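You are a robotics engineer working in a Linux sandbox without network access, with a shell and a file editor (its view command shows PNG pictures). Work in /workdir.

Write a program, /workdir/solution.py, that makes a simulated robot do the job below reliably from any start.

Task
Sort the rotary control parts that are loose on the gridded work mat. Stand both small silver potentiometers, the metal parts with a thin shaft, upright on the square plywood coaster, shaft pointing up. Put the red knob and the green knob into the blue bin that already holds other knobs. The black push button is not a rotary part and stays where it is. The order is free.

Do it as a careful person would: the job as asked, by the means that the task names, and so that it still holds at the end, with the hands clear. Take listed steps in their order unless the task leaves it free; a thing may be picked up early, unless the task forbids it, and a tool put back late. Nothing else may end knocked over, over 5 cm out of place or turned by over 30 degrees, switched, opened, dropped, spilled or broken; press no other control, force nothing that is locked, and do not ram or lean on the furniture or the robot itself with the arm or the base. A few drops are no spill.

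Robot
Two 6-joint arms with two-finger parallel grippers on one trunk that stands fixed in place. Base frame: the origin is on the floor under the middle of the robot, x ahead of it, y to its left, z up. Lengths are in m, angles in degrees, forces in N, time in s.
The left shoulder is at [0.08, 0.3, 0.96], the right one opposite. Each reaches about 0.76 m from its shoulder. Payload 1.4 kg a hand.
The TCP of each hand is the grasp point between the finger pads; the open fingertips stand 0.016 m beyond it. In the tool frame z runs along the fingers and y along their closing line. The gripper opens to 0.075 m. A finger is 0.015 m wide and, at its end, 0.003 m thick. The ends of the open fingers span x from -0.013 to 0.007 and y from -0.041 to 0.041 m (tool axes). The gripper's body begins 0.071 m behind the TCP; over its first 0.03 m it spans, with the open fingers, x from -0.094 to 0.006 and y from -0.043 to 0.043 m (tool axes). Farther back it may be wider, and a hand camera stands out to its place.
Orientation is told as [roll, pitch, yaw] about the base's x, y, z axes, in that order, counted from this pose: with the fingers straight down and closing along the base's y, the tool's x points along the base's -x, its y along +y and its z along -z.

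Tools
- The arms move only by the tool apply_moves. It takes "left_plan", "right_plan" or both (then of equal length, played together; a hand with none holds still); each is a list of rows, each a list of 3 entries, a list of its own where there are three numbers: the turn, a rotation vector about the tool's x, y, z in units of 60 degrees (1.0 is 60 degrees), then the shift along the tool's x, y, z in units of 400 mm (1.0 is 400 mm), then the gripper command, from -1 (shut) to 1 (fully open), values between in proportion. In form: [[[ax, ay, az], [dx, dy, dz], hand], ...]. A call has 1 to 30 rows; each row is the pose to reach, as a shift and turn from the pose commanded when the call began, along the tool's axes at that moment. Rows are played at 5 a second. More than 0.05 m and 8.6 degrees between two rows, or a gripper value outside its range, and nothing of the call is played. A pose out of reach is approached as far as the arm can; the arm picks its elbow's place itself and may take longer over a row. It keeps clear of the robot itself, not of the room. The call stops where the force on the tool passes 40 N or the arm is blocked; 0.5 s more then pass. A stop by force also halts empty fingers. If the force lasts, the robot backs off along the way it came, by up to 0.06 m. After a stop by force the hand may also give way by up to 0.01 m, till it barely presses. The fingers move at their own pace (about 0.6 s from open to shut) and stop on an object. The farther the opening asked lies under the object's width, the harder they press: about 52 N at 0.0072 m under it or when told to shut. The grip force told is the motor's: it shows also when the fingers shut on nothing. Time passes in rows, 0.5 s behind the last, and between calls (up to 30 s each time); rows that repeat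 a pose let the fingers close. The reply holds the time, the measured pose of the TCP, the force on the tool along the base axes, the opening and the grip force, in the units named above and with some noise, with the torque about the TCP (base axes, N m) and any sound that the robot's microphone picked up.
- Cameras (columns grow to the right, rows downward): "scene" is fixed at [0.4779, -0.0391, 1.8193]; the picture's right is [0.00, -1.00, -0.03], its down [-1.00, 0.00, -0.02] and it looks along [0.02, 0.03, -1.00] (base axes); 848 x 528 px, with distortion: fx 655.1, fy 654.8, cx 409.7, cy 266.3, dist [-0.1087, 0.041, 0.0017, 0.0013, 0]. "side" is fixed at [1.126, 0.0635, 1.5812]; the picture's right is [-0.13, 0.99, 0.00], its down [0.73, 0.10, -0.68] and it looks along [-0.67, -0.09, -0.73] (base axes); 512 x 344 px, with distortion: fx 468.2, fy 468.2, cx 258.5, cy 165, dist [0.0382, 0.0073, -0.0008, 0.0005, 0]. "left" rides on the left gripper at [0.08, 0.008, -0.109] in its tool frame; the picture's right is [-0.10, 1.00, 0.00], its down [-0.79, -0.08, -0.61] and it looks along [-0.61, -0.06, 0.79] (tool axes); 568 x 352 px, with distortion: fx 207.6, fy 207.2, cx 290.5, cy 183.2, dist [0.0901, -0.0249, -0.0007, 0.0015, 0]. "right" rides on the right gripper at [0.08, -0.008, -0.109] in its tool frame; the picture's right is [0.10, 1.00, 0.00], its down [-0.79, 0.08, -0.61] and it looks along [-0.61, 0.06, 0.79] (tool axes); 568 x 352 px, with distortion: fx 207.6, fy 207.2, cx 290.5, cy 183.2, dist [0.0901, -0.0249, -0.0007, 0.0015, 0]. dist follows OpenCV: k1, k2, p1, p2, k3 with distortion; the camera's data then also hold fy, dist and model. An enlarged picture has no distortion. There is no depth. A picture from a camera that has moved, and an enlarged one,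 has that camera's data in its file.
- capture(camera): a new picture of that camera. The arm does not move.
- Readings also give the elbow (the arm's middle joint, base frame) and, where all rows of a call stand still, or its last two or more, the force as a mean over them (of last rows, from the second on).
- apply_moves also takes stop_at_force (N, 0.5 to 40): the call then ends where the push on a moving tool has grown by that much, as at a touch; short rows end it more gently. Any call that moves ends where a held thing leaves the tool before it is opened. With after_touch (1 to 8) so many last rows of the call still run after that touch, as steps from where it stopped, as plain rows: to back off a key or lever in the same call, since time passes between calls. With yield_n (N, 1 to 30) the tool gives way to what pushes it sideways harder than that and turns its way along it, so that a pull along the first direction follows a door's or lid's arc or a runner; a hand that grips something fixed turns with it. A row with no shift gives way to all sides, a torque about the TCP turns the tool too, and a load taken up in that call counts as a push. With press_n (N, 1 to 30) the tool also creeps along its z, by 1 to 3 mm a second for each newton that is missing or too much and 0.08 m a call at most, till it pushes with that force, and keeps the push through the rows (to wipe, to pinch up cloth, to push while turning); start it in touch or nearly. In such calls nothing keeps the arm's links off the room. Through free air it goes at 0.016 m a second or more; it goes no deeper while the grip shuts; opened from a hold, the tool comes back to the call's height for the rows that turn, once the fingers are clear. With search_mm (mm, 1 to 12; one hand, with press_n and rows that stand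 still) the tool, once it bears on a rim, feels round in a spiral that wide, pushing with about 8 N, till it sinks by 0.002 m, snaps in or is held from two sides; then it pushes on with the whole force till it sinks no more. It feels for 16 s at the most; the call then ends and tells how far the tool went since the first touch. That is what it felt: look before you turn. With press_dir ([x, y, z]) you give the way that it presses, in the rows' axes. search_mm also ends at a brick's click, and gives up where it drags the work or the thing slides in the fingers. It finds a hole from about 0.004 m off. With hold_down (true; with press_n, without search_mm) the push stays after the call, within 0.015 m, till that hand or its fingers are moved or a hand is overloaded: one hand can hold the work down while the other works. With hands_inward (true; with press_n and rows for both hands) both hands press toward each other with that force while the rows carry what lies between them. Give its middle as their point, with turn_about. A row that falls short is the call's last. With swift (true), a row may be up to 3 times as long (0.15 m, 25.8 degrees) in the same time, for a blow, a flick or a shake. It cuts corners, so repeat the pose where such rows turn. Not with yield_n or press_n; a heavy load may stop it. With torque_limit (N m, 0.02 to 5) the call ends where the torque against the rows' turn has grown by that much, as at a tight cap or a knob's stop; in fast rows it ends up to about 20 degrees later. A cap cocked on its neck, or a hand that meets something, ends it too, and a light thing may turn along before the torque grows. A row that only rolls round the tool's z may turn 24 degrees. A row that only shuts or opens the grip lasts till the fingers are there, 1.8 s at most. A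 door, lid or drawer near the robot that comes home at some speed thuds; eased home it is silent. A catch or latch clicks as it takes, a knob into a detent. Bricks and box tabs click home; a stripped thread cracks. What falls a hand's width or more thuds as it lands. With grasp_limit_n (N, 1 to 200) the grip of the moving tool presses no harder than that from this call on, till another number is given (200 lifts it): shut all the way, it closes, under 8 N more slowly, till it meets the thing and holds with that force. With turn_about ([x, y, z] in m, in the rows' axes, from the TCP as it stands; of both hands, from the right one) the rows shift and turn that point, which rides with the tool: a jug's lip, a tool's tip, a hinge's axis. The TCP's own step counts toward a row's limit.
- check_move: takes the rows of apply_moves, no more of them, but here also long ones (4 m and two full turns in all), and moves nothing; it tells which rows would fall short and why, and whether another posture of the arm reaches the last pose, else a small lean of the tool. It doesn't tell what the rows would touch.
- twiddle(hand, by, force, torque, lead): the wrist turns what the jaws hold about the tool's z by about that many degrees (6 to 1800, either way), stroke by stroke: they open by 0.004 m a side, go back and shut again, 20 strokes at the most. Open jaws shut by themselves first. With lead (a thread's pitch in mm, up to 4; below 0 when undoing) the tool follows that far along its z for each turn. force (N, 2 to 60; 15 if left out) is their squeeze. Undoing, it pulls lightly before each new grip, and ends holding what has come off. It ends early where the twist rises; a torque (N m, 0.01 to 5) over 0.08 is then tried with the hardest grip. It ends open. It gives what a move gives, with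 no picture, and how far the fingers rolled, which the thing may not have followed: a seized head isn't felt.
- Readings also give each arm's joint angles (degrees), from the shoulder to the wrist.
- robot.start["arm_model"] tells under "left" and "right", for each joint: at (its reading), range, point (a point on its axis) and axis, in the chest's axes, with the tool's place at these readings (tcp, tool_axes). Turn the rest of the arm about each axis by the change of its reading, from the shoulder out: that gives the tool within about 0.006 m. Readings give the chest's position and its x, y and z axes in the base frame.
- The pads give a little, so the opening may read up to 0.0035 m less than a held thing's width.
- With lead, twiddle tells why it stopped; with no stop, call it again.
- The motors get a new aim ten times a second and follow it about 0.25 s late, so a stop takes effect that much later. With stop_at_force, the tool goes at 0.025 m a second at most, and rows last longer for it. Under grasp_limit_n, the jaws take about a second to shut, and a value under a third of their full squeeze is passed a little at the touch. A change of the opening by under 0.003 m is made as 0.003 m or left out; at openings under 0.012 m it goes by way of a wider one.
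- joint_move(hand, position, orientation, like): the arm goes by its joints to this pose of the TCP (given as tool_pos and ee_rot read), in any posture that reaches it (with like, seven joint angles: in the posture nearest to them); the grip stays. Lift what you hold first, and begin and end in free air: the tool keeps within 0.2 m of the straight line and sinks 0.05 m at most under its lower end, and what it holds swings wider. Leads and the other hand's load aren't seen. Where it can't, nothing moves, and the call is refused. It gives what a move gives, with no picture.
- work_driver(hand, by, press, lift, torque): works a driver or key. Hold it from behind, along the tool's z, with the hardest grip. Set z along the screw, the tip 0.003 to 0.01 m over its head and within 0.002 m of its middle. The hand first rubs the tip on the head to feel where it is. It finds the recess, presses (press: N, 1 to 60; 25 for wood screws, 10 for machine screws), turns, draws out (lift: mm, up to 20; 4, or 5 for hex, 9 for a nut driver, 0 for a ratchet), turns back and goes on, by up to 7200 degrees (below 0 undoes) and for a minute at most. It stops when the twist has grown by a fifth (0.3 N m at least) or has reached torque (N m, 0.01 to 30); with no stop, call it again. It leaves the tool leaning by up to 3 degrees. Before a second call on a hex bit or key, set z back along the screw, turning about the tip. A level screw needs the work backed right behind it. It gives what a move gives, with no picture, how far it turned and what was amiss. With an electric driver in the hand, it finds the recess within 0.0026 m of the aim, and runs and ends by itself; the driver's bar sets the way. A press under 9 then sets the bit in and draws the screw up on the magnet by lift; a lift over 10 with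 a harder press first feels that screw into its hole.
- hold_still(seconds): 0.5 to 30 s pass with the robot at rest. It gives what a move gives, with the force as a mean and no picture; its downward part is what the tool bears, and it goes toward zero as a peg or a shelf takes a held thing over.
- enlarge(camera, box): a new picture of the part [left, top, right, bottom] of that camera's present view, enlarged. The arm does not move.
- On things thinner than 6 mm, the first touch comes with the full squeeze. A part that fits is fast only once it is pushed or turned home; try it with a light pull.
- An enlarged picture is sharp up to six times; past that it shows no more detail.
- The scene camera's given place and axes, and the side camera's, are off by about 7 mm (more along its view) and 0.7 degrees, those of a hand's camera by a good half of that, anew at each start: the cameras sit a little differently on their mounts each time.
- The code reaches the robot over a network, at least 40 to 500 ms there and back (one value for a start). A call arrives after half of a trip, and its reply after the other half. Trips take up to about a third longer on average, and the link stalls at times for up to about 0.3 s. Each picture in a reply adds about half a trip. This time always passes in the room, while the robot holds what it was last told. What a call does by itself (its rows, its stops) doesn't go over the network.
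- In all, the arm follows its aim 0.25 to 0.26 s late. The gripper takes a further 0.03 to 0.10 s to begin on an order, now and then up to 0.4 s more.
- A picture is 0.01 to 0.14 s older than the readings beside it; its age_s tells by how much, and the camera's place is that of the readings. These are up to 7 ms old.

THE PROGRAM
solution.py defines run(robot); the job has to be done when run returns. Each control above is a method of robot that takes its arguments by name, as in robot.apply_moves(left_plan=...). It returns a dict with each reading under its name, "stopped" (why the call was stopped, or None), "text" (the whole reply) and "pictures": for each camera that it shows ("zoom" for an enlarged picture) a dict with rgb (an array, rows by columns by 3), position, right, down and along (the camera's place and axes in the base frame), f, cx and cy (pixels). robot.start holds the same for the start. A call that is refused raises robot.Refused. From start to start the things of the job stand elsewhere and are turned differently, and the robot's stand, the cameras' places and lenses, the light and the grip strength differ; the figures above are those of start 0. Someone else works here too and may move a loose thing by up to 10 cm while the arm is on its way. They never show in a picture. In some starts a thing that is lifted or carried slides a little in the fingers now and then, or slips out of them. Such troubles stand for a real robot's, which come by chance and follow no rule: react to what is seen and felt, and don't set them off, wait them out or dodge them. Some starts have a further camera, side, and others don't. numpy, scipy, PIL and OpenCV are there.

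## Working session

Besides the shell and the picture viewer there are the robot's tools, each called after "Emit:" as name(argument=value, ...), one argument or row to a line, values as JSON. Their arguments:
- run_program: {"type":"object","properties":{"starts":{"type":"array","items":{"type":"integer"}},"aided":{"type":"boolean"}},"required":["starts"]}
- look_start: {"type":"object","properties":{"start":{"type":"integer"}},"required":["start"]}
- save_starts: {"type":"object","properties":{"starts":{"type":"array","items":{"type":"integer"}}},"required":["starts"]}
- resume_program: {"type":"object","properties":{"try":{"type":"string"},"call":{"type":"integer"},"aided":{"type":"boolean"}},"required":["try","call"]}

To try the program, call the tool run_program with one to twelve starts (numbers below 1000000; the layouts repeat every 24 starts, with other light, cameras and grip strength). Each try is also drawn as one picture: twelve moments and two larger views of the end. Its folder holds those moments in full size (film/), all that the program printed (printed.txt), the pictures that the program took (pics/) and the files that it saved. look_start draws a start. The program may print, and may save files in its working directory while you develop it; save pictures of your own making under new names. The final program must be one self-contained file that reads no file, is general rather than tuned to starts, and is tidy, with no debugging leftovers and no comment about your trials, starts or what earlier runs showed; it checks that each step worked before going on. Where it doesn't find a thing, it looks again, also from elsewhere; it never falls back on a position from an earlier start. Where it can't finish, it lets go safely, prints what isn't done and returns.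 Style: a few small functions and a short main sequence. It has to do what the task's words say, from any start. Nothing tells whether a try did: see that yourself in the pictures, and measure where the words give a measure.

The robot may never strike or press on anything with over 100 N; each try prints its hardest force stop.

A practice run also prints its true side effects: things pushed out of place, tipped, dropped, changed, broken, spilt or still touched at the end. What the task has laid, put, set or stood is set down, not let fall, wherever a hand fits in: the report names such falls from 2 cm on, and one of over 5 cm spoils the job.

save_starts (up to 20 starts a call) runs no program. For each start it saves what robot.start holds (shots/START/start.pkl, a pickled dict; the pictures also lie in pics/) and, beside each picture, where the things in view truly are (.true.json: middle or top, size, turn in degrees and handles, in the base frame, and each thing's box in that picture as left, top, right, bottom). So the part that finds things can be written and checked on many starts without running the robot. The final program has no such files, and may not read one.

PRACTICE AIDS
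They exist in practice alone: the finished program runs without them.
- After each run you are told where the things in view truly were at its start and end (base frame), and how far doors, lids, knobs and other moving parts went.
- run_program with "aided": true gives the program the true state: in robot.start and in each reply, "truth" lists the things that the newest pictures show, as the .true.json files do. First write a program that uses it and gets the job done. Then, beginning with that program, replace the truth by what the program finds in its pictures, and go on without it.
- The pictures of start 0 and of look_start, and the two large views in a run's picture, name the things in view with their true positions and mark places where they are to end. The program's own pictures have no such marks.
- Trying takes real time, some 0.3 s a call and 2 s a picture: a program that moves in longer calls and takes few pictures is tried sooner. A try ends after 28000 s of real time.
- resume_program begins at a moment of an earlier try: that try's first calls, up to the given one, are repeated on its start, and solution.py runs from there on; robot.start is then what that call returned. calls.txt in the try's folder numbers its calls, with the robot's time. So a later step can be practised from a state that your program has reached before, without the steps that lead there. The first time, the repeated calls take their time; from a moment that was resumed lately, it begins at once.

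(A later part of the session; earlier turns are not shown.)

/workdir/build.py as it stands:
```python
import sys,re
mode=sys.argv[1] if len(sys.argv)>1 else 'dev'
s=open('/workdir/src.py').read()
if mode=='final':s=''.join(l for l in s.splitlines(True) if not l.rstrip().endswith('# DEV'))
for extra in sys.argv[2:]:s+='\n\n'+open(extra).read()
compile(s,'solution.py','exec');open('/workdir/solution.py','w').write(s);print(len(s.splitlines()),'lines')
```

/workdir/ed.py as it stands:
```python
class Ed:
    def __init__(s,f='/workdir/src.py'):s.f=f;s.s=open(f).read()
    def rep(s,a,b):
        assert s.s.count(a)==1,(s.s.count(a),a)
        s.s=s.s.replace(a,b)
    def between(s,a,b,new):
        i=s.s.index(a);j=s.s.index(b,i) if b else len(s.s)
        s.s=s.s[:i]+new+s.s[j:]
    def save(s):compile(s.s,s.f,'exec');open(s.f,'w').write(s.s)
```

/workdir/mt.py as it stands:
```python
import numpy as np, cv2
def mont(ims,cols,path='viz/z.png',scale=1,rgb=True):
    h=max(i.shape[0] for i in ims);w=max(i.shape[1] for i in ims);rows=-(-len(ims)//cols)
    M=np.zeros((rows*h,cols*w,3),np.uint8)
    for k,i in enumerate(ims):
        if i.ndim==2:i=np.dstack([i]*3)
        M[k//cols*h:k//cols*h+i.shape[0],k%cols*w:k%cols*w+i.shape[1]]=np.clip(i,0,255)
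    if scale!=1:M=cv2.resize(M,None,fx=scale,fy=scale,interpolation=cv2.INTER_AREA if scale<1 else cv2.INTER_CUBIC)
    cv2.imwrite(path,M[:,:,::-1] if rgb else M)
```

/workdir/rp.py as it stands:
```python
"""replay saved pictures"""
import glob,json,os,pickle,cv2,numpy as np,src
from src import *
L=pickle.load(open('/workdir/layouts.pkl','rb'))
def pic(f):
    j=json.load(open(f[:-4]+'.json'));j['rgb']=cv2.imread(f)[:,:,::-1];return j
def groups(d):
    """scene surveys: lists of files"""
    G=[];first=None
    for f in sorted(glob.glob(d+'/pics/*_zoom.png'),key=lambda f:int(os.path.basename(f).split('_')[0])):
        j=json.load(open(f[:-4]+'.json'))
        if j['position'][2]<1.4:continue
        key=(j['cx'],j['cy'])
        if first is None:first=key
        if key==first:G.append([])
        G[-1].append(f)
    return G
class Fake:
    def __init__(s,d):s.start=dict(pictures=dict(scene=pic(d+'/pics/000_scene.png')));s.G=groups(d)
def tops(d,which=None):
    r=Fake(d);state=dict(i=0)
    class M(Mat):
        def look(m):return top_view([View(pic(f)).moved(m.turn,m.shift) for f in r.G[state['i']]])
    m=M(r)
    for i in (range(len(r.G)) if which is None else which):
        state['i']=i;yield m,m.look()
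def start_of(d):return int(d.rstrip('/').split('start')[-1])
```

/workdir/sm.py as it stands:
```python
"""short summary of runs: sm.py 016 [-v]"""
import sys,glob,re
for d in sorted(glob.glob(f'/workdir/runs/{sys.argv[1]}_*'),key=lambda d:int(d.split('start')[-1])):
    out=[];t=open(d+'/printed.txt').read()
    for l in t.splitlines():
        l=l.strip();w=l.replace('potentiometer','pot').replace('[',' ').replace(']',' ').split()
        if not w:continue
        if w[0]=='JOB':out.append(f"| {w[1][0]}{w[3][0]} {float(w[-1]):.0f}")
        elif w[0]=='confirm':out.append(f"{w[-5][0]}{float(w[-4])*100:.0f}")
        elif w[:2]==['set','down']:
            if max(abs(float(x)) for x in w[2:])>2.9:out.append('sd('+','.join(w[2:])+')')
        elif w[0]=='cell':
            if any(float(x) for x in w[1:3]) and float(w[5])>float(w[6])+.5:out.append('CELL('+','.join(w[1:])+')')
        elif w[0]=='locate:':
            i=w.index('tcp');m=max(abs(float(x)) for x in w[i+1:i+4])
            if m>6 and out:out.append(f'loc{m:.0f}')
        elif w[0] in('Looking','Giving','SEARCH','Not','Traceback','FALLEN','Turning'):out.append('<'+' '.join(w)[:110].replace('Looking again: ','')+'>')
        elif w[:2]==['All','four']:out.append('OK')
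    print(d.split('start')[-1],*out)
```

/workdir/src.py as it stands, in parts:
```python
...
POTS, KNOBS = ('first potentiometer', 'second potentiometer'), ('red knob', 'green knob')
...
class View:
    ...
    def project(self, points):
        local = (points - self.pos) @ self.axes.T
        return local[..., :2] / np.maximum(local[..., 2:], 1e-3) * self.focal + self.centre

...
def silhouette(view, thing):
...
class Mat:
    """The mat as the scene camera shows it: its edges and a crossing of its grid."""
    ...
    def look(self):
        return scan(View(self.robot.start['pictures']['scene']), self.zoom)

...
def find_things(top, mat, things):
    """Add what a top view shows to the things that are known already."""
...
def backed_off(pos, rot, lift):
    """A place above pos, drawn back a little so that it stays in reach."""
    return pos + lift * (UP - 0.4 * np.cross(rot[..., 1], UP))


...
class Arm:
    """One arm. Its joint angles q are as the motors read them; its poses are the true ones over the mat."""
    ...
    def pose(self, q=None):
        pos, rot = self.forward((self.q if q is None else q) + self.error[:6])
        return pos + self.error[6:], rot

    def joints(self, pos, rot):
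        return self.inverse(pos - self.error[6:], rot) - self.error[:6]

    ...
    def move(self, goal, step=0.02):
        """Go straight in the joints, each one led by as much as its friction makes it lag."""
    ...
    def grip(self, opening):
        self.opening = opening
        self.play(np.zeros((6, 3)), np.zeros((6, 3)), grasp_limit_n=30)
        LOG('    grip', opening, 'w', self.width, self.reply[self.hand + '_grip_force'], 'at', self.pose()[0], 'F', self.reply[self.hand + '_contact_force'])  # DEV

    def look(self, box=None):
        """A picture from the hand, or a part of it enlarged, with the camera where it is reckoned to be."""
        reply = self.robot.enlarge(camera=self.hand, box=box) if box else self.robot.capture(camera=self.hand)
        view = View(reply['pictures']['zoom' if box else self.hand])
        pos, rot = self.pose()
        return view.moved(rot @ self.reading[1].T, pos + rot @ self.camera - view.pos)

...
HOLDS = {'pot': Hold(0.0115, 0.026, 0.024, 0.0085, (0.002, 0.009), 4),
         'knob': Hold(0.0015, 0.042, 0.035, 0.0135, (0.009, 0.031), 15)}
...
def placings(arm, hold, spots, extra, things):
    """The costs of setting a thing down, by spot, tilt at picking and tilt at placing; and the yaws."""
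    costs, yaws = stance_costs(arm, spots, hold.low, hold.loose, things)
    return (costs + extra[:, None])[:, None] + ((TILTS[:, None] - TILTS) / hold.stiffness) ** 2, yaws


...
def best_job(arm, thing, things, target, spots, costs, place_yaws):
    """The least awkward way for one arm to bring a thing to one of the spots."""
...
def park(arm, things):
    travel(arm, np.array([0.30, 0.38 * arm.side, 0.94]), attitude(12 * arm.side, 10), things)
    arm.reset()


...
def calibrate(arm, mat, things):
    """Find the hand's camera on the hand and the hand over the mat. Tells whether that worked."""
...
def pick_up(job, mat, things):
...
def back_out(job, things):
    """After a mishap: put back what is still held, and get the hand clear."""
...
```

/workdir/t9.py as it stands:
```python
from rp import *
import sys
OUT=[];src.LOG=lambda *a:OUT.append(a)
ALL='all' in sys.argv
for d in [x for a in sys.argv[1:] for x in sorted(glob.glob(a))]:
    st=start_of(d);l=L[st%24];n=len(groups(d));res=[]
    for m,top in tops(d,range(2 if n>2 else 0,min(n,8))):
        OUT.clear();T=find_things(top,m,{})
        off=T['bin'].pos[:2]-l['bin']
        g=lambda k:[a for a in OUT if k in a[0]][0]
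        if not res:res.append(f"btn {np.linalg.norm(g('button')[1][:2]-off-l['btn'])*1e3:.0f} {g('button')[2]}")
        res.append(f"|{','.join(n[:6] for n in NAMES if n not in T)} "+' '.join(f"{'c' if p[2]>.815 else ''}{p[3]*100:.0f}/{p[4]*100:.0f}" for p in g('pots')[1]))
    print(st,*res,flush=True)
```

Emit:
run_program(
  starts=[121,122,127,128,129,133,134,135,136,137,139,141],
)

```text
start 121: the program ran to its end; ended at 325 s after 138 calls; force stops 0; side effects: none; picture: runs/016_start121/film.png
truly, at the start (base frame, m): potentiometer middle [0.543, 0.178, 0.824], turned -95.0 degrees; plywood coaster middle [0.719, 0.246, 0.815], turned -117.0 degrees; potentiometer middle [0.593, 0.245, 0.824], turned -131.0 degrees; molded knob middle [0.527, -0.096, 0.819], turned -19.0 degrees; bin for knobs top [0.705, -0.186, 0.816], turned -90.0 degrees; molded knob middle [0.618, -0.088, 0.819], turned 143.0 degrees; molded knob middle [0.634, -0.22, 0.822], turned -94.0 degrees; molded knob middle [0.634, -0.182, 0.822], turned -87.0 degrees; molded knob middle [0.634, -0.145, 0.822], turned -94.0 degrees; molded knob middle [0.67, -0.218, 0.822], turned -91.0 degrees; molded knob middle [0.67, -0.182, 0.822], turned -88.0 degrees; molded knob middle [0.67, -0.145, 0.822], turned -90.0 degrees; arcade button middle [0.555, -0.006, 0.823], turned -90.0 degrees; bin for knobs middle [0.705, -0.186, 0.858], turned -90.0 degrees; middle cabinet first drawer middle [0.697, 0.35, 0.595], slid to 0.0 (shut 0.0, open 0.383); wide cabinet first drawer middle [0.684, -0.26, 0.543], slid to 0.0 (shut 0.0, open 0.317)
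truly, at the end (base frame, m): potentiometer middle [0.691, 0.237, 0.829], turned -83.0 degrees; plywood coaster middle [0.719, 0.246, 0.815], turned -116.0 degrees; potentiometer middle [0.709, 0.274, 0.829], turned -133.0 degrees; molded knob middle [0.703, -0.187, 0.822], turned -47.0 degrees; bin for knobs top [0.705, -0.186, 0.816], turned -90.0 degrees; molded knob middle [0.738, -0.187, 0.822], turned 179.0 degrees; molded knob middle [0.634, -0.22, 0.822], turned -94.0 degrees; molded knob middle [0.634, -0.182, 0.822], turned -87.0 degrees; molded knob middle [0.67, -0.218, 0.822], turned -91.0 degrees; molded knob middle [0.634, -0.145, 0.822], turned -94.0 degrees; molded knob middle [0.67, -0.182, 0.822], turned -88.0 degrees
truly, parts that move: middle cabinet first drawer slides from 0 (shut) to 383 (open) mm: 0 at the start, 0 to 0 on the way, 0 at the end; wide cabinet first drawer slides from 0 (shut) to 317 (open) mm: 0 at the start, 0 to 0 on the way, 0 at the end; middle cabinet second drawer slides from 0 (shut) to 383 (open) mm: 0 at the start, 0 to 0 on the way, 0 at the end

start 122: the program ran to its end; ended at 466 s after 223 calls; force stops 0; side effects: none; picture: runs/016_start122/film.png
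truly, at the start (base frame, m): potentiometer middle [0.675, 0.165, 0.824], turned -97.0 degrees; plywood coaster middle [0.782, 0.207, 0.815], turned -27.0 degrees; potentiometer middle [0.557, 0.251, 0.824], turned 45.0 degrees; molded knob middle [0.569, -0.032, 0.819], turned -20.0 degrees; bin for knobs top [0.726, -0.08, 0.816], turned -90.0 degrees; molded knob middle [0.712, 0.085, 0.819], turned -106.0 degrees; arcade button middle [0.576, 0.1, 0.823], turned -90.0 degrees; molded knob middle [0.655, -0.114, 0.822], turned -94.0 degrees; molded knob middle [0.655, -0.076, 0.822], turned -87.0 degrees; molded knob middle [0.691, -0.112, 0.822], turned -91.0 degrees; molded knob middle [0.655, -0.039, 0.822], turned -94.0 degrees; molded knob middle [0.691, -0.076, 0.822], turned -88.0 degrees; molded knob middle [0.691, -0.039, 0.822], turned -90.0 degrees; bin for knobs middle [0.726, -0.08, 0.858], turned -90.0 degrees; gridded work mat middle [0.806, 0.165, 0.811], turned -90.0 degrees
truly, at the end (base frame, m): potentiometer middle [0.768, 0.23, 0.829], turned -97.0 degrees; plywood coaster middle [0.782, 0.207, 0.815], turned -26.0 degrees; potentiometer middle [0.743, 0.193, 0.829], turned 62.0 degrees; molded knob middle [0.726, -0.1, 0.822], turned -42.0 degrees; bin for knobs top [0.726, -0.08, 0.816], turned -90.0 degrees; molded knob middle [0.721, -0.06, 0.822], turned -139.0 degrees; arcade button middle [0.576, 0.1, 0.823], turned -90.0 degrees
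truly, parts that move: middle cabinet first drawer slides from 0 (shut) to 383 (open) mm: 0 at the start, 0 to 0 on the way, 0 at the end; wide cabinet first drawer slides from 0 (shut) to 317 (open) mm: 0 at the start, 0 to 0 on the way, 0 at the end

start 127: the program ran to its end; ended at 350 s after 156 calls; force stops 0; side effects: none; picture: runs/016_start127/film.png
truly, at the start (base frame, m): potentiometer middle [0.517, 0.189, 0.824], turned 33.0 degrees; plywood coaster middle [0.74, 0.232, 0.815], turned -22.0 degrees; potentiometer middle [0.664, 0.152, 0.824], turned -93.0 degrees; molded knob middle [0.523, -0.109, 0.819], turned 52.0 degrees; bin for knobs top [0.705, -0.104, 0.816], turned -90.0 degrees; molded knob middle [0.662, 0.044, 0.819], turned -6.0 degrees; arcade button middle [0.555, 0.076, 0.823], turned -90.0 degrees; molded knob middle [0.634, -0.138, 0.822], turned -94.0 degrees; molded knob middle [0.634, -0.1, 0.822], turned -87.0 degrees; molded knob middle [0.67, -0.136, 0.822], turned -91.0 degrees; molded knob middle [0.634, -0.063, 0.822], turned -94.0 degrees; molded knob middle [0.67, -0.1, 0.822], turned -88.0 degrees; molded knob middle [0.67, -0.063, 0.822], turned -90.0 degrees; bin for knobs middle [0.705, -0.104, 0.858], turned -90.0 degrees; gridded work mat middle [0.785, 0.141, 0.811], turned -90.0 degrees; middle cabinet first drawer middle [0.697, 0.4, 0.595], slid to 0.0 (shut 0.0, open 0.383)
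truly, at the end (base frame, m): potentiometer middle [0.713, 0.22, 0.829], turned 39.0 degrees; plywood coaster middle [0.74, 0.232, 0.815], turned -22.0 degrees; potentiometer middle [0.728, 0.26, 0.829], turned -76.0 degrees; molded knob middle [0.702, -0.105, 0.822], turned 27.0 degrees; bin for knobs top [0.705, -0.104, 0.816], turned -90.0 degrees; molded knob middle [0.741, -0.102, 0.822], turned -27.0 degrees; arcade button middle [0.555, 0.076, 0.823], turned -90.0 degrees; molded knob middle [0.634, -0.138, 0.822], turned -94.0 degrees; molded knob middle [0.634, -0.1, 0.822], turned -87.0 degrees
truly, parts that move: middle cabinet first drawer slides from 0 (shut) to 383 (open) mm: 0 at the start, 0 to 0 on the way, 0 at the end; wide cabinet first drawer slides from 0 (shut) to 317 (open) mm: 0 at the start, 0 to 0 on the way, 0 at the end; middle cabinet second drawer slides from 0 (shut) to 383 (open) mm: 0 at the start, 0 to 0 on the way, 0 at the end

start 128: the program ran to its end; ended at 382 s after 164 calls; force stops 0; side effects: none; picture: runs/016_start128/film.png
truly, at the start (base frame, m): potentiometer middle [0.604, 0.052, 0.824], turned 54.0 degrees; plywood coaster middle [0.726, 0.196, 0.815], turned -120.0 degrees; potentiometer middle [0.617, -0.031, 0.824], turned 30.0 degrees; molded knob middle [0.635, -0.128, 0.819], turned 137.0 degrees; bin for knobs top [0.716, -0.23, 0.816], turned -90.0 degrees; molded knob middle [0.526, -0.137, 0.819], turned -12.0 degrees; molded knob middle [0.645, -0.264, 0.822], turned -94.0 degrees; molded knob middle [0.645, -0.226, 0.822], turned -87.0 degrees; molded knob middle [0.645, -0.189, 0.822], turned -94.0 degrees; molded knob middle [0.681, -0.262, 0.822], turned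 -91.0 degrees; molded knob middle [0.681, -0.226, 0.822], turned -88.0 degrees; arcade button middle [0.566, -0.05, 0.823], turned -90.0 degrees; molded knob middle [0.681, -0.189, 0.822], turned -90.0 degrees; bin for knobs middle [0.716, -0.23, 0.858], turned -90.0 degrees
truly, at the end (base frame, m): potentiometer middle [0.698, 0.19, 0.829], turned 58.0 degrees; plywood coaster middle [0.726, 0.196, 0.815], turned -120.0 degrees; potentiometer middle [0.722, 0.223, 0.829], turned 50.0 degrees; molded knob middle [0.745, -0.23, 0.822], turned 166.0 degrees; bin for knobs top [0.716, -0.23, 0.816], turned -90.0 degrees; molded knob middle [0.71, -0.225, 0.822], turned -30.0 degrees; molded knob middle [0.645, -0.264, 0.822], turned -94.0 degrees; molded knob middle [0.645, -0.226, 0.822], turned -87.0 degrees; molded knob middle [0.645, -0.189, 0.822], turned -94.0 degrees; molded knob middle [0.681, -0.262, 0.822], turned -91.0 degrees; molded knob middle [0.681, -0.226, 0.822], turned -88.0 degrees; molded knob middle [0.681, -0.189, 0.822], turned -90.0 degrees; arcade button middle [0.566, -0.05, 0.823], turned -90.0 degrees
truly, parts that move: middle cabinet first drawer slides from 0 (shut) to 383 (open) mm: 0 at the start, 0 to 0 on the way, 0 at the end; wide cabinet first drawer slides from 0 (shut) to 317 (open) mm: 0 at the start, 0 to 0 on the way, 0 at the end

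start 129: the program ran to its end; ended at 323 s after 153 calls; force stops 0; side effects: none; picture: runs/016_start129/film.png
truly, at the start (base frame, m): potentiometer middle [0.727, 0.233, 0.824], turned -68.0 degrees; plywood coaster middle [0.684, 0.357, 0.815], turned 74.0 degrees; potentiometer middle [0.598, 0.4, 0.824], turned -20.0 degrees; molded knob middle [0.666, -0.084, 0.819], turned 61.0 degrees; bin for knobs top [0.755, 0.012, 0.816], turned -90.0 degrees; molded knob middle [0.621, 0.122, 0.819], turned 53.0 degrees; arcade button middle [0.605, 0.192, 0.823], turned -90.0 degrees; molded knob middle [0.684, 0.053, 0.822], turned -94.0 degrees; molded knob middle [0.684, -0.022, 0.822], turned -94.0 degrees; molded knob middle [0.684, 0.016, 0.822], turned -87.0 degrees; molded knob middle [0.72, 0.053, 0.822], turned -90.0 degrees; molded knob middle [0.72, -0.02, 0.822], turned -91.0 degrees; molded knob middle [0.72, 0.016, 0.822], turned -88.0 degrees; gridded work mat middle [0.835, 0.257, 0.811], turned -90.0 degrees
truly, at the end (base frame, m): potentiometer middle [0.691, 0.346, 0.829], turned -65.0 degrees; plywood coaster middle [0.684, 0.357, 0.815], turned 74.0 degrees; potentiometer middle [0.658, 0.344, 0.829], turned -24.0 degrees; molded knob middle [0.701, -0.001, 0.834], turned 15.0 degrees; bin for knobs top [0.755, 0.012, 0.816], turned -90.0 degrees; molded knob middle [0.701, 0.035, 0.83], turned 66.0 degrees; arcade button middle [0.605, 0.192, 0.823], turned -90.0 degrees
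truly, parts that move: wide cabinet first drawer slides from 0 (shut) to 317 (open) mm: 0 at the start, 0 to 0 on the way, 0 at the end; middle cabinet first drawer slides from 0 (shut) to 383 (open) mm: 0 at the start, 0 to 0 on the way, 0 at the end; middle cabinet second drawer slides from 0 (shut) to 383 (open) mm: 0 at the start, 0 to 0 on the way, 0 at the end; wide cabinet second drawer slides from 0 (shut) to 317 (open) mm: 0 at the start, 0 to 0 on the way, 0 at the end

start 133: the program ran to its end; ended at 436 s after 203 calls; force stops 0; side effects: none; picture: runs/016_start133/film.png
truly, at the start (base frame, m): potentiometer middle [0.534, -0.054, 0.824], turned -19.0 degrees; plywood coaster middle [0.7, 0.058, 0.815], turned 38.0 degrees; potentiometer middle [0.589, 0.107, 0.824], turned 172.0 degrees; molded knob middle [0.581, -0.132, 0.819], turned 23.0 degrees; bin for knobs top [0.716, -0.18, 0.816], turned -90.0 degrees; molded knob middle [0.666, -0.041, 0.819], turned -60.0 degrees; molded knob middle [0.645, -0.214, 0.822], turned -94.0 degrees; molded knob middle [0.645, -0.176, 0.822], turned -87.0 degrees; molded knob middle [0.645, -0.139, 0.822], turned -94.0 degrees; molded knob middle [0.681, -0.212, 0.822], turned -91.0 degrees; molded knob middle [0.681, -0.176, 0.822], turned -88.0 degrees; molded knob middle [0.681, -0.139, 0.822], turned -90.0 degrees; arcade button middle [0.566, 0.0, 0.823], turned -90.0 degrees; bin for knobs middle [0.716, -0.18, 0.858], turned -90.0 degrees
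truly, at the end (base frame, m): potentiometer middle [0.708, 0.051, 0.829], turned 6.0 degrees; plywood coaster middle [0.7, 0.058, 0.815], turned 38.0 degrees; potentiometer middle [0.673, 0.063, 0.829], turned 177.0 degrees; molded knob middle [0.715, -0.178, 0.822], turned 13.0 degrees; bin for knobs top [0.716, -0.18, 0.816], turned -90.0 degrees; molded knob middle [0.746, -0.179, 0.822], turned -60.0 degrees; molded knob middle [0.645, -0.214, 0.822], turned -94.0 degrees; molded knob middle [0.645, -0.176, 0.822], turned -87.0 degrees; molded knob middle [0.681, -0.212, 0.822], turned -91.0 degrees; molded knob middle [0.645, -0.139, 0.822], turned -94.0 degrees
truly, parts that move: wide cabinet first drawer slides from 0 (shut) to 317 (open) mm: 0 at the start, 0 to 0 on the way, 0 at the end; middle cabinet first drawer slides from 0 (shut) to 383 (open) mm: 0 at the start, 0 to 0 on the way, 0 at the end

start 134: the program ran to its end; ended at 347 s after 162 calls; force stops 0; side effects: none; picture: runs/016_start134/film.png
truly, at the start (base frame, m): potentiometer middle [0.623, 0.137, 0.824], turned -57.0 degrees; plywood coaster middle [0.731, 0.131, 0.815], turned -74.0 degrees; potentiometer middle [0.584, 0.105, 0.824], turned 179.0 degrees; molded knob middle [0.581, -0.184, 0.819], turned -117.0 degrees; bin for knobs top [0.755, -0.268, 0.816], turned -90.0 degrees; molded knob middle [0.615, -0.3, 0.819], turned -16.0 degrees; molded knob middle [0.684, -0.302, 0.822], turned -94.0 degrees; molded knob middle [0.684, -0.264, 0.822], turned -87.0 degrees; molded knob middle [0.684, -0.227, 0.822], turned -94.0 degrees; arcade button middle [0.605, -0.088, 0.823], turned -90.0 degrees; molded knob middle [0.72, -0.3,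 0.822], turned -91.0 degrees; molded knob middle [0.72, -0.264, 0.822], turned -88.0 degrees; molded knob middle [0.72, -0.227, 0.822], turned -90.0 degrees; bin for knobs middle [0.755, -0.268, 0.858], turned -90.0 degrees
truly, at the end (base frame, m): potentiometer middle [0.741, 0.132, 0.829], turned -56.0 degrees; plywood coaster middle [0.731, 0.131, 0.815], turned -74.0 degrees; potentiometer middle [0.704, 0.145, 0.829], turned -169.0 degrees; molded knob middle [0.754, -0.247, 0.822], turned -105.0 degrees; bin for knobs top [0.755, -0.268, 0.816], turned -90.0 degrees; molded knob middle [0.754, -0.285, 0.822], turned -27.0 degrees; molded knob middle [0.684, -0.302, 0.822], turned -94.0 degrees; molded knob middle [0.684, -0.264, 0.822], turned -87.0 degrees; molded knob middle [0.684, -0.227, 0.822], turned -94.0 degrees; arcade button middle [0.605, -0.088, 0.823], turned -90.0 degrees; molded knob middle [0.72, -0.3, 0.822], turned -91.0 degrees
truly, parts that move: middle cabinet first drawer slides from 0 (shut) to 383 (open) mm: 0 at the start, 0 to 0 on the way, 0 at the end; wide cabinet first drawer slides from 0 (shut) to 317 (open) mm: 0 at the start, 0 to 0 on the way, 0 at the end; middle cabinet second drawer slides from 0 (shut) to 383 (open) mm: 0 at the start, 0 to 0 on the way, 0 at the end

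start 135: the program ran to its end; ended at 321 s after 142 calls; force stops 0; side effects: none; picture: runs/016_start135/film.png
truly, at the start (base frame, m): potentiometer middle [0.619, 0.178, 0.824], turned 156.0 degrees; plywood coaster middle [0.708, 0.171, 0.815], turned 8.0 degrees; potentiometer middle [0.558, 0.37, 0.824], turned 6.0 degrees; molded knob middle [0.648, 0.064, 0.819], turned 123.0 degrees; bin for knobs top [0.705, -0.047, 0.816], turned -90.0 degrees; molded knob middle [0.544, -0.073, 0.819], turned -25.0 degrees; arcade button middle [0.555, 0.133, 0.823], turned -90.0 degrees; molded knob middle [0.634, -0.081, 0.822], turned -94.0 degrees; molded knob middle [0.634, -0.043, 0.822], turned -87.0 degrees; molded knob middle [0.67, -0.079, 0.822], turned -91.0 degrees; molded knob middle [0.67, -0.043, 0.822], turned -88.0 degrees; molded knob middle [0.634, -0.006, 0.822], turned -94.0 degrees; molded knob middle [0.67, -0.006, 0.822], turned -90.0 degrees; bin for knobs middle [0.705, -0.047, 0.858], turned -90.0 degrees; gridded work mat middle [0.785, 0.198, 0.811], turned -90.0 degrees; middle cabinet first drawer middle [0.697, 0.35, 0.595], slid to 0.0 (shut 0.0, open 0.383)
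truly, at the end (base frame, m): potentiometer middle [0.69, 0.146, 0.829], turned 167.0 degrees; plywood coaster middle [0.708, 0.171, 0.815], turned 8.0 degrees; potentiometer middle [0.685, 0.188, 0.829], turned -13.0 degrees; molded knob middle [0.67, -0.052, 0.834], turned 146.0 degrees; bin for knobs top [0.705, -0.047, 0.816], turned -90.0 degrees; molded knob middle [0.698, -0.031, 0.822], turned -31.0 degrees; arcade button middle [0.555, 0.133, 0.823], turned -90.0 degrees
truly, parts that move: middle cabinet first drawer slides from 0 (shut) to 383 (open) mm: 0 at the start, 0 to 0 on the way, 0 at the end; wide cabinet first drawer slides from 0 (shut) to 317 (open) mm: 0 at the start, 0 to 0 on the way, 0 at the end

start 136: the program ran to its end; ended at 320 s after 154 calls; force stops 0; side effects: none; picture: runs/016_start136/film.png
truly, at the start (base frame, m): potentiometer middle [0.536, 0.066, 0.824], turned -48.0 degrees; plywood coaster middle [0.68, 0.068, 0.815], turned -118.0 degrees; potentiometer middle [0.552, 0.215, 0.824], turned -20.0 degrees; molded knob middle [0.534, -0.127, 0.819], turned 15.0 degrees; bin for knobs top [0.695, -0.18, 0.816], turned -90.0 degrees; molded knob middle [0.662, -0.065, 0.819], turned 50.0 degrees; molded knob middle [0.624, -0.214, 0.822], turned -94.0 degrees; molded knob middle [0.624, -0.176, 0.822], turned -87.0 degrees; molded knob middle [0.66, -0.212, 0.822], turned -91.0 degrees; molded knob middle [0.624, -0.139, 0.822], turned -94.0 degrees; molded knob middle [0.66, -0.176, 0.822], turned -88.0 degrees; molded knob middle [0.66, -0.139, 0.822], turned -90.0 degrees; bin for knobs middle [0.695, -0.18, 0.858], turned -90.0 degrees; arcade button middle [0.545, 0.0,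 0.823], turned -90.0 degrees; gridded work mat middle [0.775, 0.065, 0.811], turned -90.0 degrees
truly, at the end (base frame, m): potentiometer middle [0.67, 0.097, 0.829], turned -41.0 degrees; plywood coaster middle [0.68, 0.068, 0.815], turned -118.0 degrees; potentiometer middle [0.652, 0.06, 0.829], turned -41.0 degrees; molded knob middle [0.689, -0.18, 0.822], turned -3.0 degrees; bin for knobs top [0.695, -0.18, 0.816], turned -90.0 degrees; molded knob middle [0.729, -0.179, 0.822], turned 67.0 degrees; molded knob middle [0.624, -0.214, 0.822], turned -94.0 degrees; molded knob middle [0.624, -0.176, 0.822], turned -87.0 degrees; molded knob middle [0.66, -0.212, 0.822], turned -91.0 degrees; molded knob middle [0.624, -0.139, 0.822], turned -94.0 degrees; molded knob middle [0.66, -0.176, 0.822], turned -88.0 degrees
truly, parts that move: wide cabinet first drawer slides from 0 (shut) to 317 (open) mm: 0 at the start, 0 to 0 on the way, 0 at the end

start 137: the program ran to its end; ended at 355 s after 139 calls; force stops 0; side effects: none; picture: runs/016_start137/film.png
truly, at the start (base frame, m): potentiometer middle [0.664, -0.014, 0.824], turned 80.0 degrees; plywood coaster middle [0.737, 0.122, 0.815], turned 4.0 degrees; potentiometer middle [0.663, 0.225, 0.824], turned 168.0 degrees; molded knob middle [0.547, -0.129, 0.819], turned -129.0 degrees; bin for knobs top [0.705, -0.201, 0.816], turned -90.0 degrees; molded knob middle [0.589, -0.077, 0.819], turned -90.0 degrees; molded knob middle [0.634, -0.235, 0.822], turned -94.0 degrees; molded knob middle [0.634, -0.197, 0.822], turned -87.0 degrees; molded knob middle [0.634, -0.16, 0.822], turned -94.0 degrees; molded knob middle [0.67, -0.233, 0.822], turned -91.0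 degrees; molded knob middle [0.67, -0.197, 0.822], turned -88.0 degrees; molded knob middle [0.67, -0.16, 0.822], turned -90.0 degrees; arcade button middle [0.555, -0.021, 0.823], turned -90.0 degrees; bin for knobs middle [0.705, -0.201, 0.858], turned -90.0 degrees; middle cabinet first drawer middle [0.697, 0.45, 0.595], slid to 0.0 (shut 0.0, open 0.383)
truly, at the end (base frame, m): potentiometer middle [0.719, 0.102, 0.829], turned 100.0 degrees; plywood coaster middle [0.737, 0.122, 0.815], turned 4.0 degrees; potentiometer middle [0.714, 0.142, 0.829], turned 161.0 degrees; molded knob middle [0.699, -0.201, 0.822], turned -148.0 degrees; bin for knobs top [0.705, -0.201, 0.816], turned -90.0 degrees; molded knob middle [0.738, -0.203, 0.822], turned -113.0 degrees; molded knob middle [0.634, -0.235, 0.822], turned -94.0 degrees; molded knob middle [0.634, -0.197, 0.822], turned -87.0 degrees; molded knob middle [0.67, -0.233, 0.822], turned -91.0 degrees; molded knob middle [0.634, -0.16, 0.822], turned -94.0 degrees; molded knob middle [0.67, -0.197, 0.822], turned -88.0 degrees
truly, parts that move: middle cabinet first drawer slides from 0 (shut) to 383 (open) mm: 0 at the start, 0 to 0 on the way, 0 at the end; wide cabinet first drawer slides from 0 (shut) to 317 (open) mm: 0 at the start, 0 to 0 on the way, 0 at the end; middle cabinet second drawer slides from 0 (shut) to 383 (open) mm: 0 at the start, 0 to 0 on the way, 0 at the end

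start 139: the program ran to its end; ended at 326 s after 139 calls; force stops 0; side effects: none; picture: runs/016_start139/film.png
truly, at the start (base frame, m): potentiometer middle [0.668, 0.199, 0.824], turned -72.0 degrees; plywood coaster middle [0.744, 0.365, 0.815], turned -53.0 degrees; potentiometer middle [0.582, 0.399, 0.824], turned 143.0 degrees; molded knob middle [0.535, -0.042, 0.819], turned -133.0 degrees; bin for knobs top [0.705, 0.011, 0.816], turned -90.0 degrees; molded knob middle [0.711, 0.138, 0.819], turned -129.0 degrees; arcade button middle [0.555, 0.191, 0.823], turned -90.0 degrees; molded knob middle [0.634, 0.052, 0.822], turned -94.0 degrees; molded knob middle [0.67, 0.052, 0.822], turned -90.0 degrees; molded knob middle [0.634, -0.023, 0.822], turned -94.0 degrees; molded knob middle [0.634, 0.015, 0.822], turned -87.0 degrees; gridded work mat middle [0.785, 0.256, 0.811], turned -90.0 degrees; molded knob middle [0.67, 0.015, 0.822], turned -88.0 degrees; molded knob middle [0.67, -0.021, 0.822], turned -91.0 degrees; middle cabinet first drawer middle [0.697, 0.4, 0.595], slid to 0.0 (shut 0.0, open 0.383); bin for knobs middle [0.705, 0.011, 0.858], turned -90.0 degrees
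truly, at the end (base frame, m): potentiometer middle [0.755, 0.363, 0.829], turned -63.0 degrees; plywood coaster middle [0.744, 0.365, 0.815], turned -53.0 degrees; potentiometer middle [0.718, 0.369, 0.829], turned 135.0 degrees; molded knob middle [0.653, 0.009, 0.834], turned -113.0 degrees; bin for knobs top [0.705, 0.011, 0.816], turned -90.0 degrees; molded knob middle [0.697, 0.01, 0.822], turned -107.0 degrees; arcade button middle [0.555, 0.191, 0.823], turned -90.0 degrees
truly, parts that move: middle cabinet first drawer slides from 0 (shut) to 383 (open) mm: 0 at the start, 0 to 0 on the way, 0 at the end; wide cabinet first drawer slides from 0 (shut) to 317 (open) mm: 0 at the start, 0 to 0 on the way, 0 at the end

start 141: the program ran to its end; ended at 544 s after 251 calls; force stops 0; side effects: none; picture: runs/016_start141/film.png
truly, at the start (base frame, m): potentiometer middle [0.697, 0.135, 0.824], turned 135.0 degrees; plywood coaster middle [0.722, 0.241, 0.815], turned -67.0 degrees; potentiometer middle [0.688, 0.339, 0.824], turned 100.0 degrees; molded knob middle [0.589, -0.153, 0.819], turned -85.0 degrees; bin for knobs top [0.705, -0.056, 0.816], turned -90.0 degrees; molded knob middle [0.649, 0.07, 0.819], turned -32.0 degrees; arcade button middle [0.555, 0.124, 0.823], turned -90.0 degrees; molded knob middle [0.634, -0.09, 0.822], turned -94.0 degrees; molded knob middle [0.634, -0.052, 0.822], turned -87.0 degrees; molded knob middle [0.67, -0.088, 0.822], turned -91.0 degrees; molded knob middle [0.67, -0.052, 0.822], turned -88.0 degrees; molded knob middle [0.634, -0.015, 0.822], turned -94.0 degrees; molded knob middle [0.67, -0.015, 0.822], turned -90.0 degrees; bin for knobs middle [0.705, -0.056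, 0.858], turned -90.0 degrees; gridded work mat middle [0.785, 0.189, 0.811], turned -90.0 degrees; middle cabinet first drawer middle [0.697, 0.4, 0.595], slid to 0.0 (shut 0.0, open 0.383)
truly, at the end (base frame, m): potentiometer middle [0.733, 0.248, 0.829], turned 145.0 degrees; plywood coaster middle [0.722, 0.241, 0.815], turned -67.0 degrees; potentiometer middle [0.698, 0.252, 0.829], turned 89.0 degrees; molded knob middle [0.716, -0.032, 0.822], turned -86.0 degrees; bin for knobs top [0.705, -0.056, 0.816], turned -90.0 degrees; molded knob middle [0.699, -0.066, 0.822], turned -75.0 degrees; arcade button middle [0.555, 0.124, 0.823], turned -90.0 degrees
truly, parts that move: middle cabinet first drawer slides from 0 (shut) to 383 (open) mm: 0 at the start, 0 to 0 on the way, 0 at the end; wide cabinet first drawer slides from 0 (shut) to 317 (open) mm: 0 at the start, 0 to 0 on the way, 0 at the end; middle cabinet second drawer slides from 0 (shut) to 383 (open) mm: 0 at the start, 0 to 0 on the way, 0 at the end
```

```bash
cd /workdir; cp solution.py old/sol_v2.py; python sm.py 016
```

```text
121 | lp 2 p65 c71 | lp 3 p70 c72 | rk 4 k69 b68 | rk 10 k86 b62 OK
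122 | lp 7 p66 c75 | lp 6 p56 c72 | lp 6 p55 <the second pot is not in the fingers.> | rk 18 k13 <the green knob is not where it should be.> | rk 17 k68 b64 | lk 15 k81 | rk 8 k83 b55 sd(-2.4,-0.2,-11.8) OK
127 | lp 2 p66 c73 | lp 3 p66 c71 | rk 6 k69 b66 | rk 6 k85 b69 OK
128 | lp 3 p8 <the first pot is not where it should be.> | lp 3 p69 c75 | lp 4 p70 c73 sd(3.,-0.6,0.6) | rk 6 k81 b56 sd(-0.1,0.7,-3.6) | rk 8 k76 b42 OK
129 | lp 2 p72 c78 | lp 2 p67 c83 sd(3.3,1.4,1.3) | lk 31 k82 b52 sd(-1.3,-2.4,-4.) | rk 34 k70 b64 OK
133 <SEARCH for 'button'> | lp 3 p63 c76 sd(3.5,-0.1,2.8) <SEARCH for 'button'> | lp 3 p62 c68 <SEARCH for 'button'> | rk 6 k70 b56 <SEARCH for 'button'> | rk 5 k78 b59 <SEARCH for 'button'> OK
134 | lp 3 p7 <the first pot is not where it should be.> | lp 3 p71 c71 | lp 4 p65 c67 | rk 12 k90 b67 | rk 8 k71 b52 OK
135 | lp 2 p64 c66 | lp 2 p56 c75 | rk 25 k80 b51 | lk 28 k74 b51 OK
136 | lp 2 p68 loc8 c71 | lp 3 p65 c72 | rk 3 k69 b70 | rk 5 k83 b61 OK
137 | lp 3 p70 c71 | lp 4 p70 c68 | rk 5 k67 b59 sd(-3.3,-0.6,-4.1) | rk 3 k81 b49 OK
139 CELL(0.,0.0249,0.,6,3.18,1.9,1.87) loc10 | lp 2 p62 c71 | lp 3 p65 c66 | lk 26 loc7 k69 b54 | lk 7 k85 b41 OK
141 <SEARCH for 'button'> | lp 2 p69 c68 sd(3.2,0.5,1.5) <SEARCH for 'button'> | lp 3 p70 c71 sd(3.7,-1.,2.3) <SEARCH for 'button'> | rk 16 k75 b63 <SEARCH for 'button'> | lk 17 k85 <SEARCH for 'button'> | rk 12 k84 b68 <SEARCH for 'button'> OK
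```

```bash
cd /workdir && grep -h -m2 "^   button" runs/016_start{133,141}/printed.txt; f=runs/016_start122/printed.txt; grep -E "^JOB|^   pots|^   coaster" $f | sed 's/potentiometer/pot/' | head -16 | cut -c1-130; awk '/^JOB/{n++} n==3' $f | grep -E "move|grip|confirm|Look|locate" | head -9 | cut -c1-150;  awk '/^JOB/{n++} n==7' $f | grep -E "JOB|move|grip|confirm|Look|locate|set down" | tail -12 | cut -c1-150
```

```text
   button [0.5651 0.0008 0.813 ] [(0.33, 0.75), (0.26, 0.6)]
   button [0.5652 0.0008 0.813 ] [(0.33, 0.75), (0.26, 0.6)]
   button [0.5526 0.1219 0.813 ] [(0.38, 0.77), (0.36, 0.66)]
   button [0.5526 0.1221 0.813 ] [(0.38, 0.77), (0.36, 0.66)]
   coaster [0.7823 0.2099 0.813 ] -27 0.95 0.91
   pots [(0.5571, 0.2536, 0.813, 0.95, 0.66), (0.6752, 0.1679, 0.813, 0.94, 0.64)]
   coaster [0.7823 0.2099 0.813 ] -27 0.95 0.91
   pots [(0.5571, 0.2536, 0.813, 0.95, 0.66), (0.6752, 0.1679, 0.813, 0.94, 0.64)]
JOB left first pot [0.5571 0.2536 0.813 ] -> [0.7421 0.1965 0.818 ] 6.7136
   coaster [0.7824 0.2101 0.813 ] -27 0.94 0.91
   pots [(0.6752, 0.1679, 0.813, 0.94, 0.64), (0.7425, 0.1962, 0.818, 1.0, 0.59)]
JOB left second pot [0.6752 0.1679 0.813 ] -> [0.76   0.2325 0.818 ] 5.8676
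   coaster [0.7823 0.21   0.813 ] -27 0.92 0.91
   pots [(0.7425, 0.1963, 0.818, 1.0, 0.59), (0.7521, 0.2341, 0.818, 1.0, 0.42)]
JOB left second pot [0.7521 0.2341 0.818 ] -> [0.76   0.2323 0.818 ] 6.4073
   coaster [0.7824 0.21   0.813 ] -27 0.92 0.91
   pots [(0.7425, 0.1962, 0.818, 1.0, 0.59), (0.769, 0.2331, 0.818, 0.98, 0.47)]
JOB right green knob [ 0.5696 -0.0288  0.813 ] -> [ 0.7244 -0.0985  0.83  ] 17.9488
   coaster [0.7824 0.2101 0.813 ] -27 0.92 0.91
   pots [(0.7425, 0.1962, 0.818, 1.0, 0.59), (0.7635, 0.2338, 0.818, 0.98, 0.38)]
    move 41 to [0.6747 0.2409 0.8943] err [-1.   0.2 -0.8] bend 64 F [-6.2, 0.3, 0.1] w 0.0266 t 198.1
    move 13 to [0.7325 0.2362 0.8743] err [0.7 1.2 1.2] bend 35 F [-13.6, 0.8, -0.4] w 0.0266 t 201.4
    locate: camera [-0.2  0.9  0.2] tcp [-0.2  0.9  0.2] dq [-0.6  0.1  0.1 -0.5  2.2 -0.9] [-3.5 -1.  -1.7]
    confirm second potentiometer 0.55 [-3.   1.4  0. ]
    move 7 to [0.74   0.2357 0.8426] err [-0.8 -2.  -0.9] bend 33 F [-8.5, 0.9, 1.1] w 0.0266 t 204.0
    move 5 to [0.7358 0.2369 0.8583] err [-0.7  0.8 -1.2] bend 35 F [7.4, -1.4, -1.2] w 0.0266 t 205.8
    move 5 to [0.7411 0.237  0.8439] err [ 0.9 -2.4  1.2] bend 31 F [-8.2, 0.7, 0.5] w 0.0266 t 207.6
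    grip 0 w 0.0 0.1 at [0.7422 0.2345 0.8445] F [-6.2, 1.0, 1.6]
Looking again: the second potentiometer is not in the fingers.
    move 3 to [ 0.668  -0.0729  0.888 ] err [-0.3 -0.8 -2.3] bend 57 F [-4.5, -1.6, 1.1] w 0.025 t 435.2
    locate: camera [-1.5  3.3  1.3] tcp [-1.7  4.   0.8] dq [-0.   0.5  0.5  1.3  1.6  0.7] [ 7.  -3.1  2. ]
    confirm bin 0.55 [1.7 0.1 0. ]
    move 10 to [ 0.7055 -0.0607  0.8783] err [0.3 0.2 0.6] bend 37 F [-9.0, -3.6, 0.4] w 0.025 t 438.7
    move 6 to [ 0.7128 -0.0579  0.8609] err [ 0.1 -0.6 -1.2] bend 33 F [-9.2, -3.1, 0.4] w 0.025 t 440.7
    move 5 to [ 0.7171 -0.0565  0.8482] err [1.  2.2 2.4] bend 30 F [-8.7, -4.3, 0.6] w 0.025 t 442.4
    move 2 to [ 0.7171 -0.0565  0.8459] err [-2.6 -0.8 -9.4] bend 32 F [-4.3, -2.3, 0.8] w 0.025 t 443.6
    set down [ -2.4  -0.2 -11.8]
    grip 0.035 w 0.035 0.0 at [ 0.7147 -0.0576  0.8377] F [-7.1, -2.7, 0.3]
    move 10 to [ 0.7055 -0.0607  0.8783] err [ 0.2  1.4 -0.4] bend 36 F [7.5, 3.1, -0.7] w 0.035 t 448.3
    move 23 to [ 0.5864 -0.1057  0.8979] err [-1.1 -0.5 -0.1] bend 88 F [4.6, 1.7, -0.9] w 0.035 t 454.2
    move 43 to [ 0.3  -0.38  0.94] err [-0.7  1.3  2.2] bend 104 F [2.5, 0.0, 0.5] w 0.035 t 464.2
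```

```bash
cd /workdir && cat > mk_co.py <<'E'
# cache final top views: viz/fin/<start>.pkl
from rp import *
import sys
src.LOG=lambda *a:0
os.makedirs('viz/fin',exist_ok=True)
for d in [x for a in sys.argv[1:] for x in sorted(glob.glob(a))]:
    for m,top in tops(d,[len(groups(d))-1]):
        top.rgb=top.rgb.round().astype(np.uint8)
        pickle.dump((dict(edges=m.edges,crossing=m.crossing),top),open(f'viz/fin/{start_of(d)}.pkl','wb'))
E
cat >> rp.py <<'E'
def fin(st):
    d,top=pickle.load(open(f'/workdir/viz/fin/{st}.pkl','rb'));m=Mat.__new__(Mat);m.__dict__.update(d);top.rgb=top.rgb.astype(np.float32);return m,top
def fins():return sorted(int(os.path.basename(f)[:-4]) for f in glob.glob('/workdir/viz/fin/*.pkl'))
def crop(v,p,r,k,things=()):
    u,w=v.project(p).astype(int);im=cv2.resize(np.pad(v.rgb,((r,r),(r,r),(0,0)))[w:w+2*r,u:u+2*r],None,fx=k,fy=k,interpolation=cv2.INTER_CUBIC)
    for t in things:
        for q in ((v.project(silhouette(v,t)[0])-[u-r,w-r]+.5)*k-.5).round().astype(int):cv2.circle(im,(int(q[0]),int(q[1])),0,(255,0,0),-1)
    return im
E
(OMP_NUM_THREADS=1 python mk_co.py 'runs/015*' 'runs/014*' &) ; OMP_NUM_THREADS=1 python mk_co.py 'runs/016*'; cat > t8.py <<'E'
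from rp import *
from mt import mont
src.LOG=lambda *a:0
ims=[]
for st in fins():
    m,top=fin(st);T=find_things(top,m,{})
    im=crop(top,T['coaster'].pos+[-.012,0,.012],60,1.7,[T[n] for n in POTS if n in T]);cv2.putText(im,str(st),(2,12),0,.45,(255,0,0),1);ims.append(im)
mont(ims,7)
E
python t8.py
```

```text
(no output)
```

View /workdir/viz/z.png

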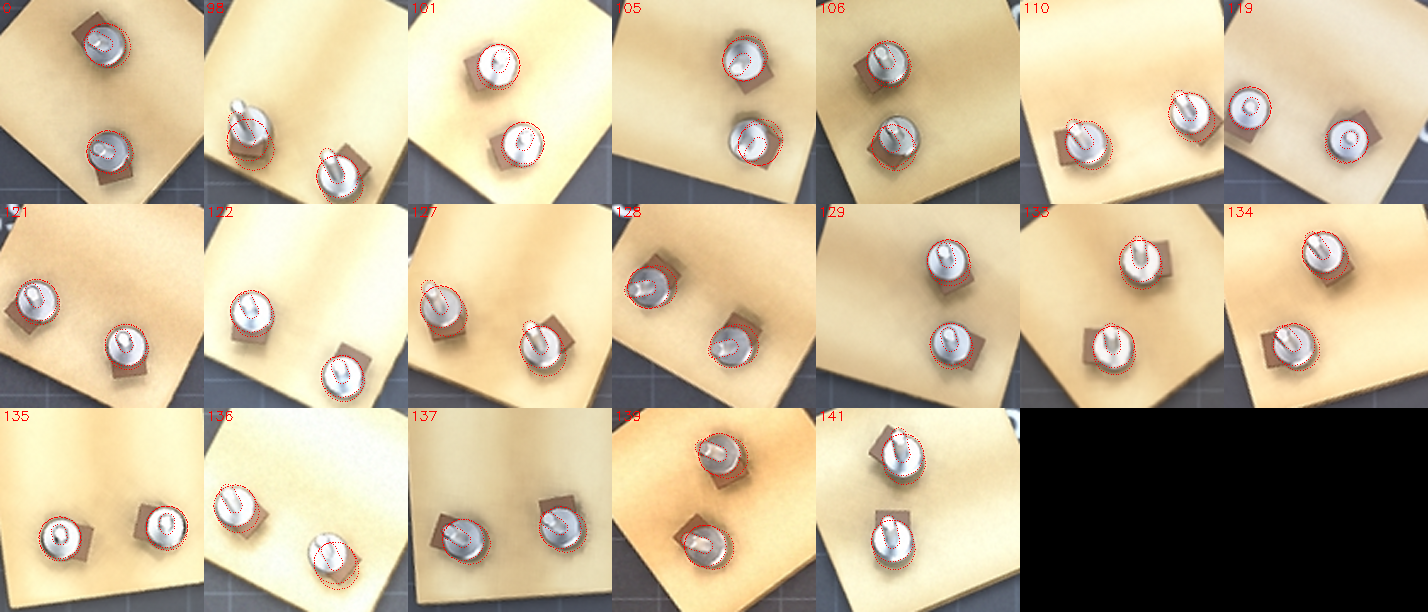

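```bash
cd /workdir; cat > e5.py <<'E'
def run(robot):
    rng = np.random.default_rng(int(robot.start['pictures']['scene']['position'][0] * 1e4))
    arms = [Arm(robot, hand) for hand in ('left', 'right')]
    for arm in arms:
        park(arm, [])
    mat = Mat(robot)
    things = find_things(mat.look(), mat, {})
    arm = arms[0]
    calibrate(arm, mat, things.values())
    truth = lambda: [t for t in robot.capture(camera='scene')['truth'] if 'potent' in str(t)]
    print('TRUTH', truth())
    for name in POTS:
        for k in range(5):
            thing = things[name]
            others = [t for t in things.values() if t is not thing]
            spots = thing.pos[None]
            job = best_job(arm, thing, others, None, spots, *placings(arm, HOLDS['pot'], spots, np.zeros(1), others))
            try:
                pick_up(job, mat, things)
            except Trouble as t:
                print('DROP fail', t)
                back_out(job, things)
                break
            pos, rot = arm.pose()
            if k < 4:
                lift = (0, 0.01, 0.02, 0.03)[k]
                arm.move(arm.joints(backed_off(pos, rot, lift) + [0, -0.02 * (-1) ** k, 0], rot))
                g = arm.joints(backed_off(pos, rot, lift) + [0, 0.04 * (-1) ** k, 0], rot)
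                arm.opening = 0.012
                arm.move(g)
            else:
                q = arm.q.copy()
                q[5] = np.radians(105 * rng.choice([-1, 1]))
                r = arm.pose(q)[1]
                arm.move(arm.joints(backed_off(pos, rot, 0.0), r))
                arm.grip(0.03)
            robot.hold_still(seconds=1)
            arm.look()
            park(arm, things.values())
            tr = truth()
            print('DROP', name, k, [(t.get('middle'), t.get('size')) for t in tr])
            if k < 4:
                new = find_things(mat.look(), mat, {})
                near = [new[n] for n in POTS if n in new and np.linalg.norm(new[n].pos - thing.pos) < 0.06]
                if not near:
                    break
                things[name] = min(near, key=lambda t: np.linalg.norm(t.pos - thing.pos))._replace(name=name)
    print('TRUTH', truth())
    mat.look()
    print(' ' * 3000)
E
python build.py dev e5.py
```

```text
1007 lines
```

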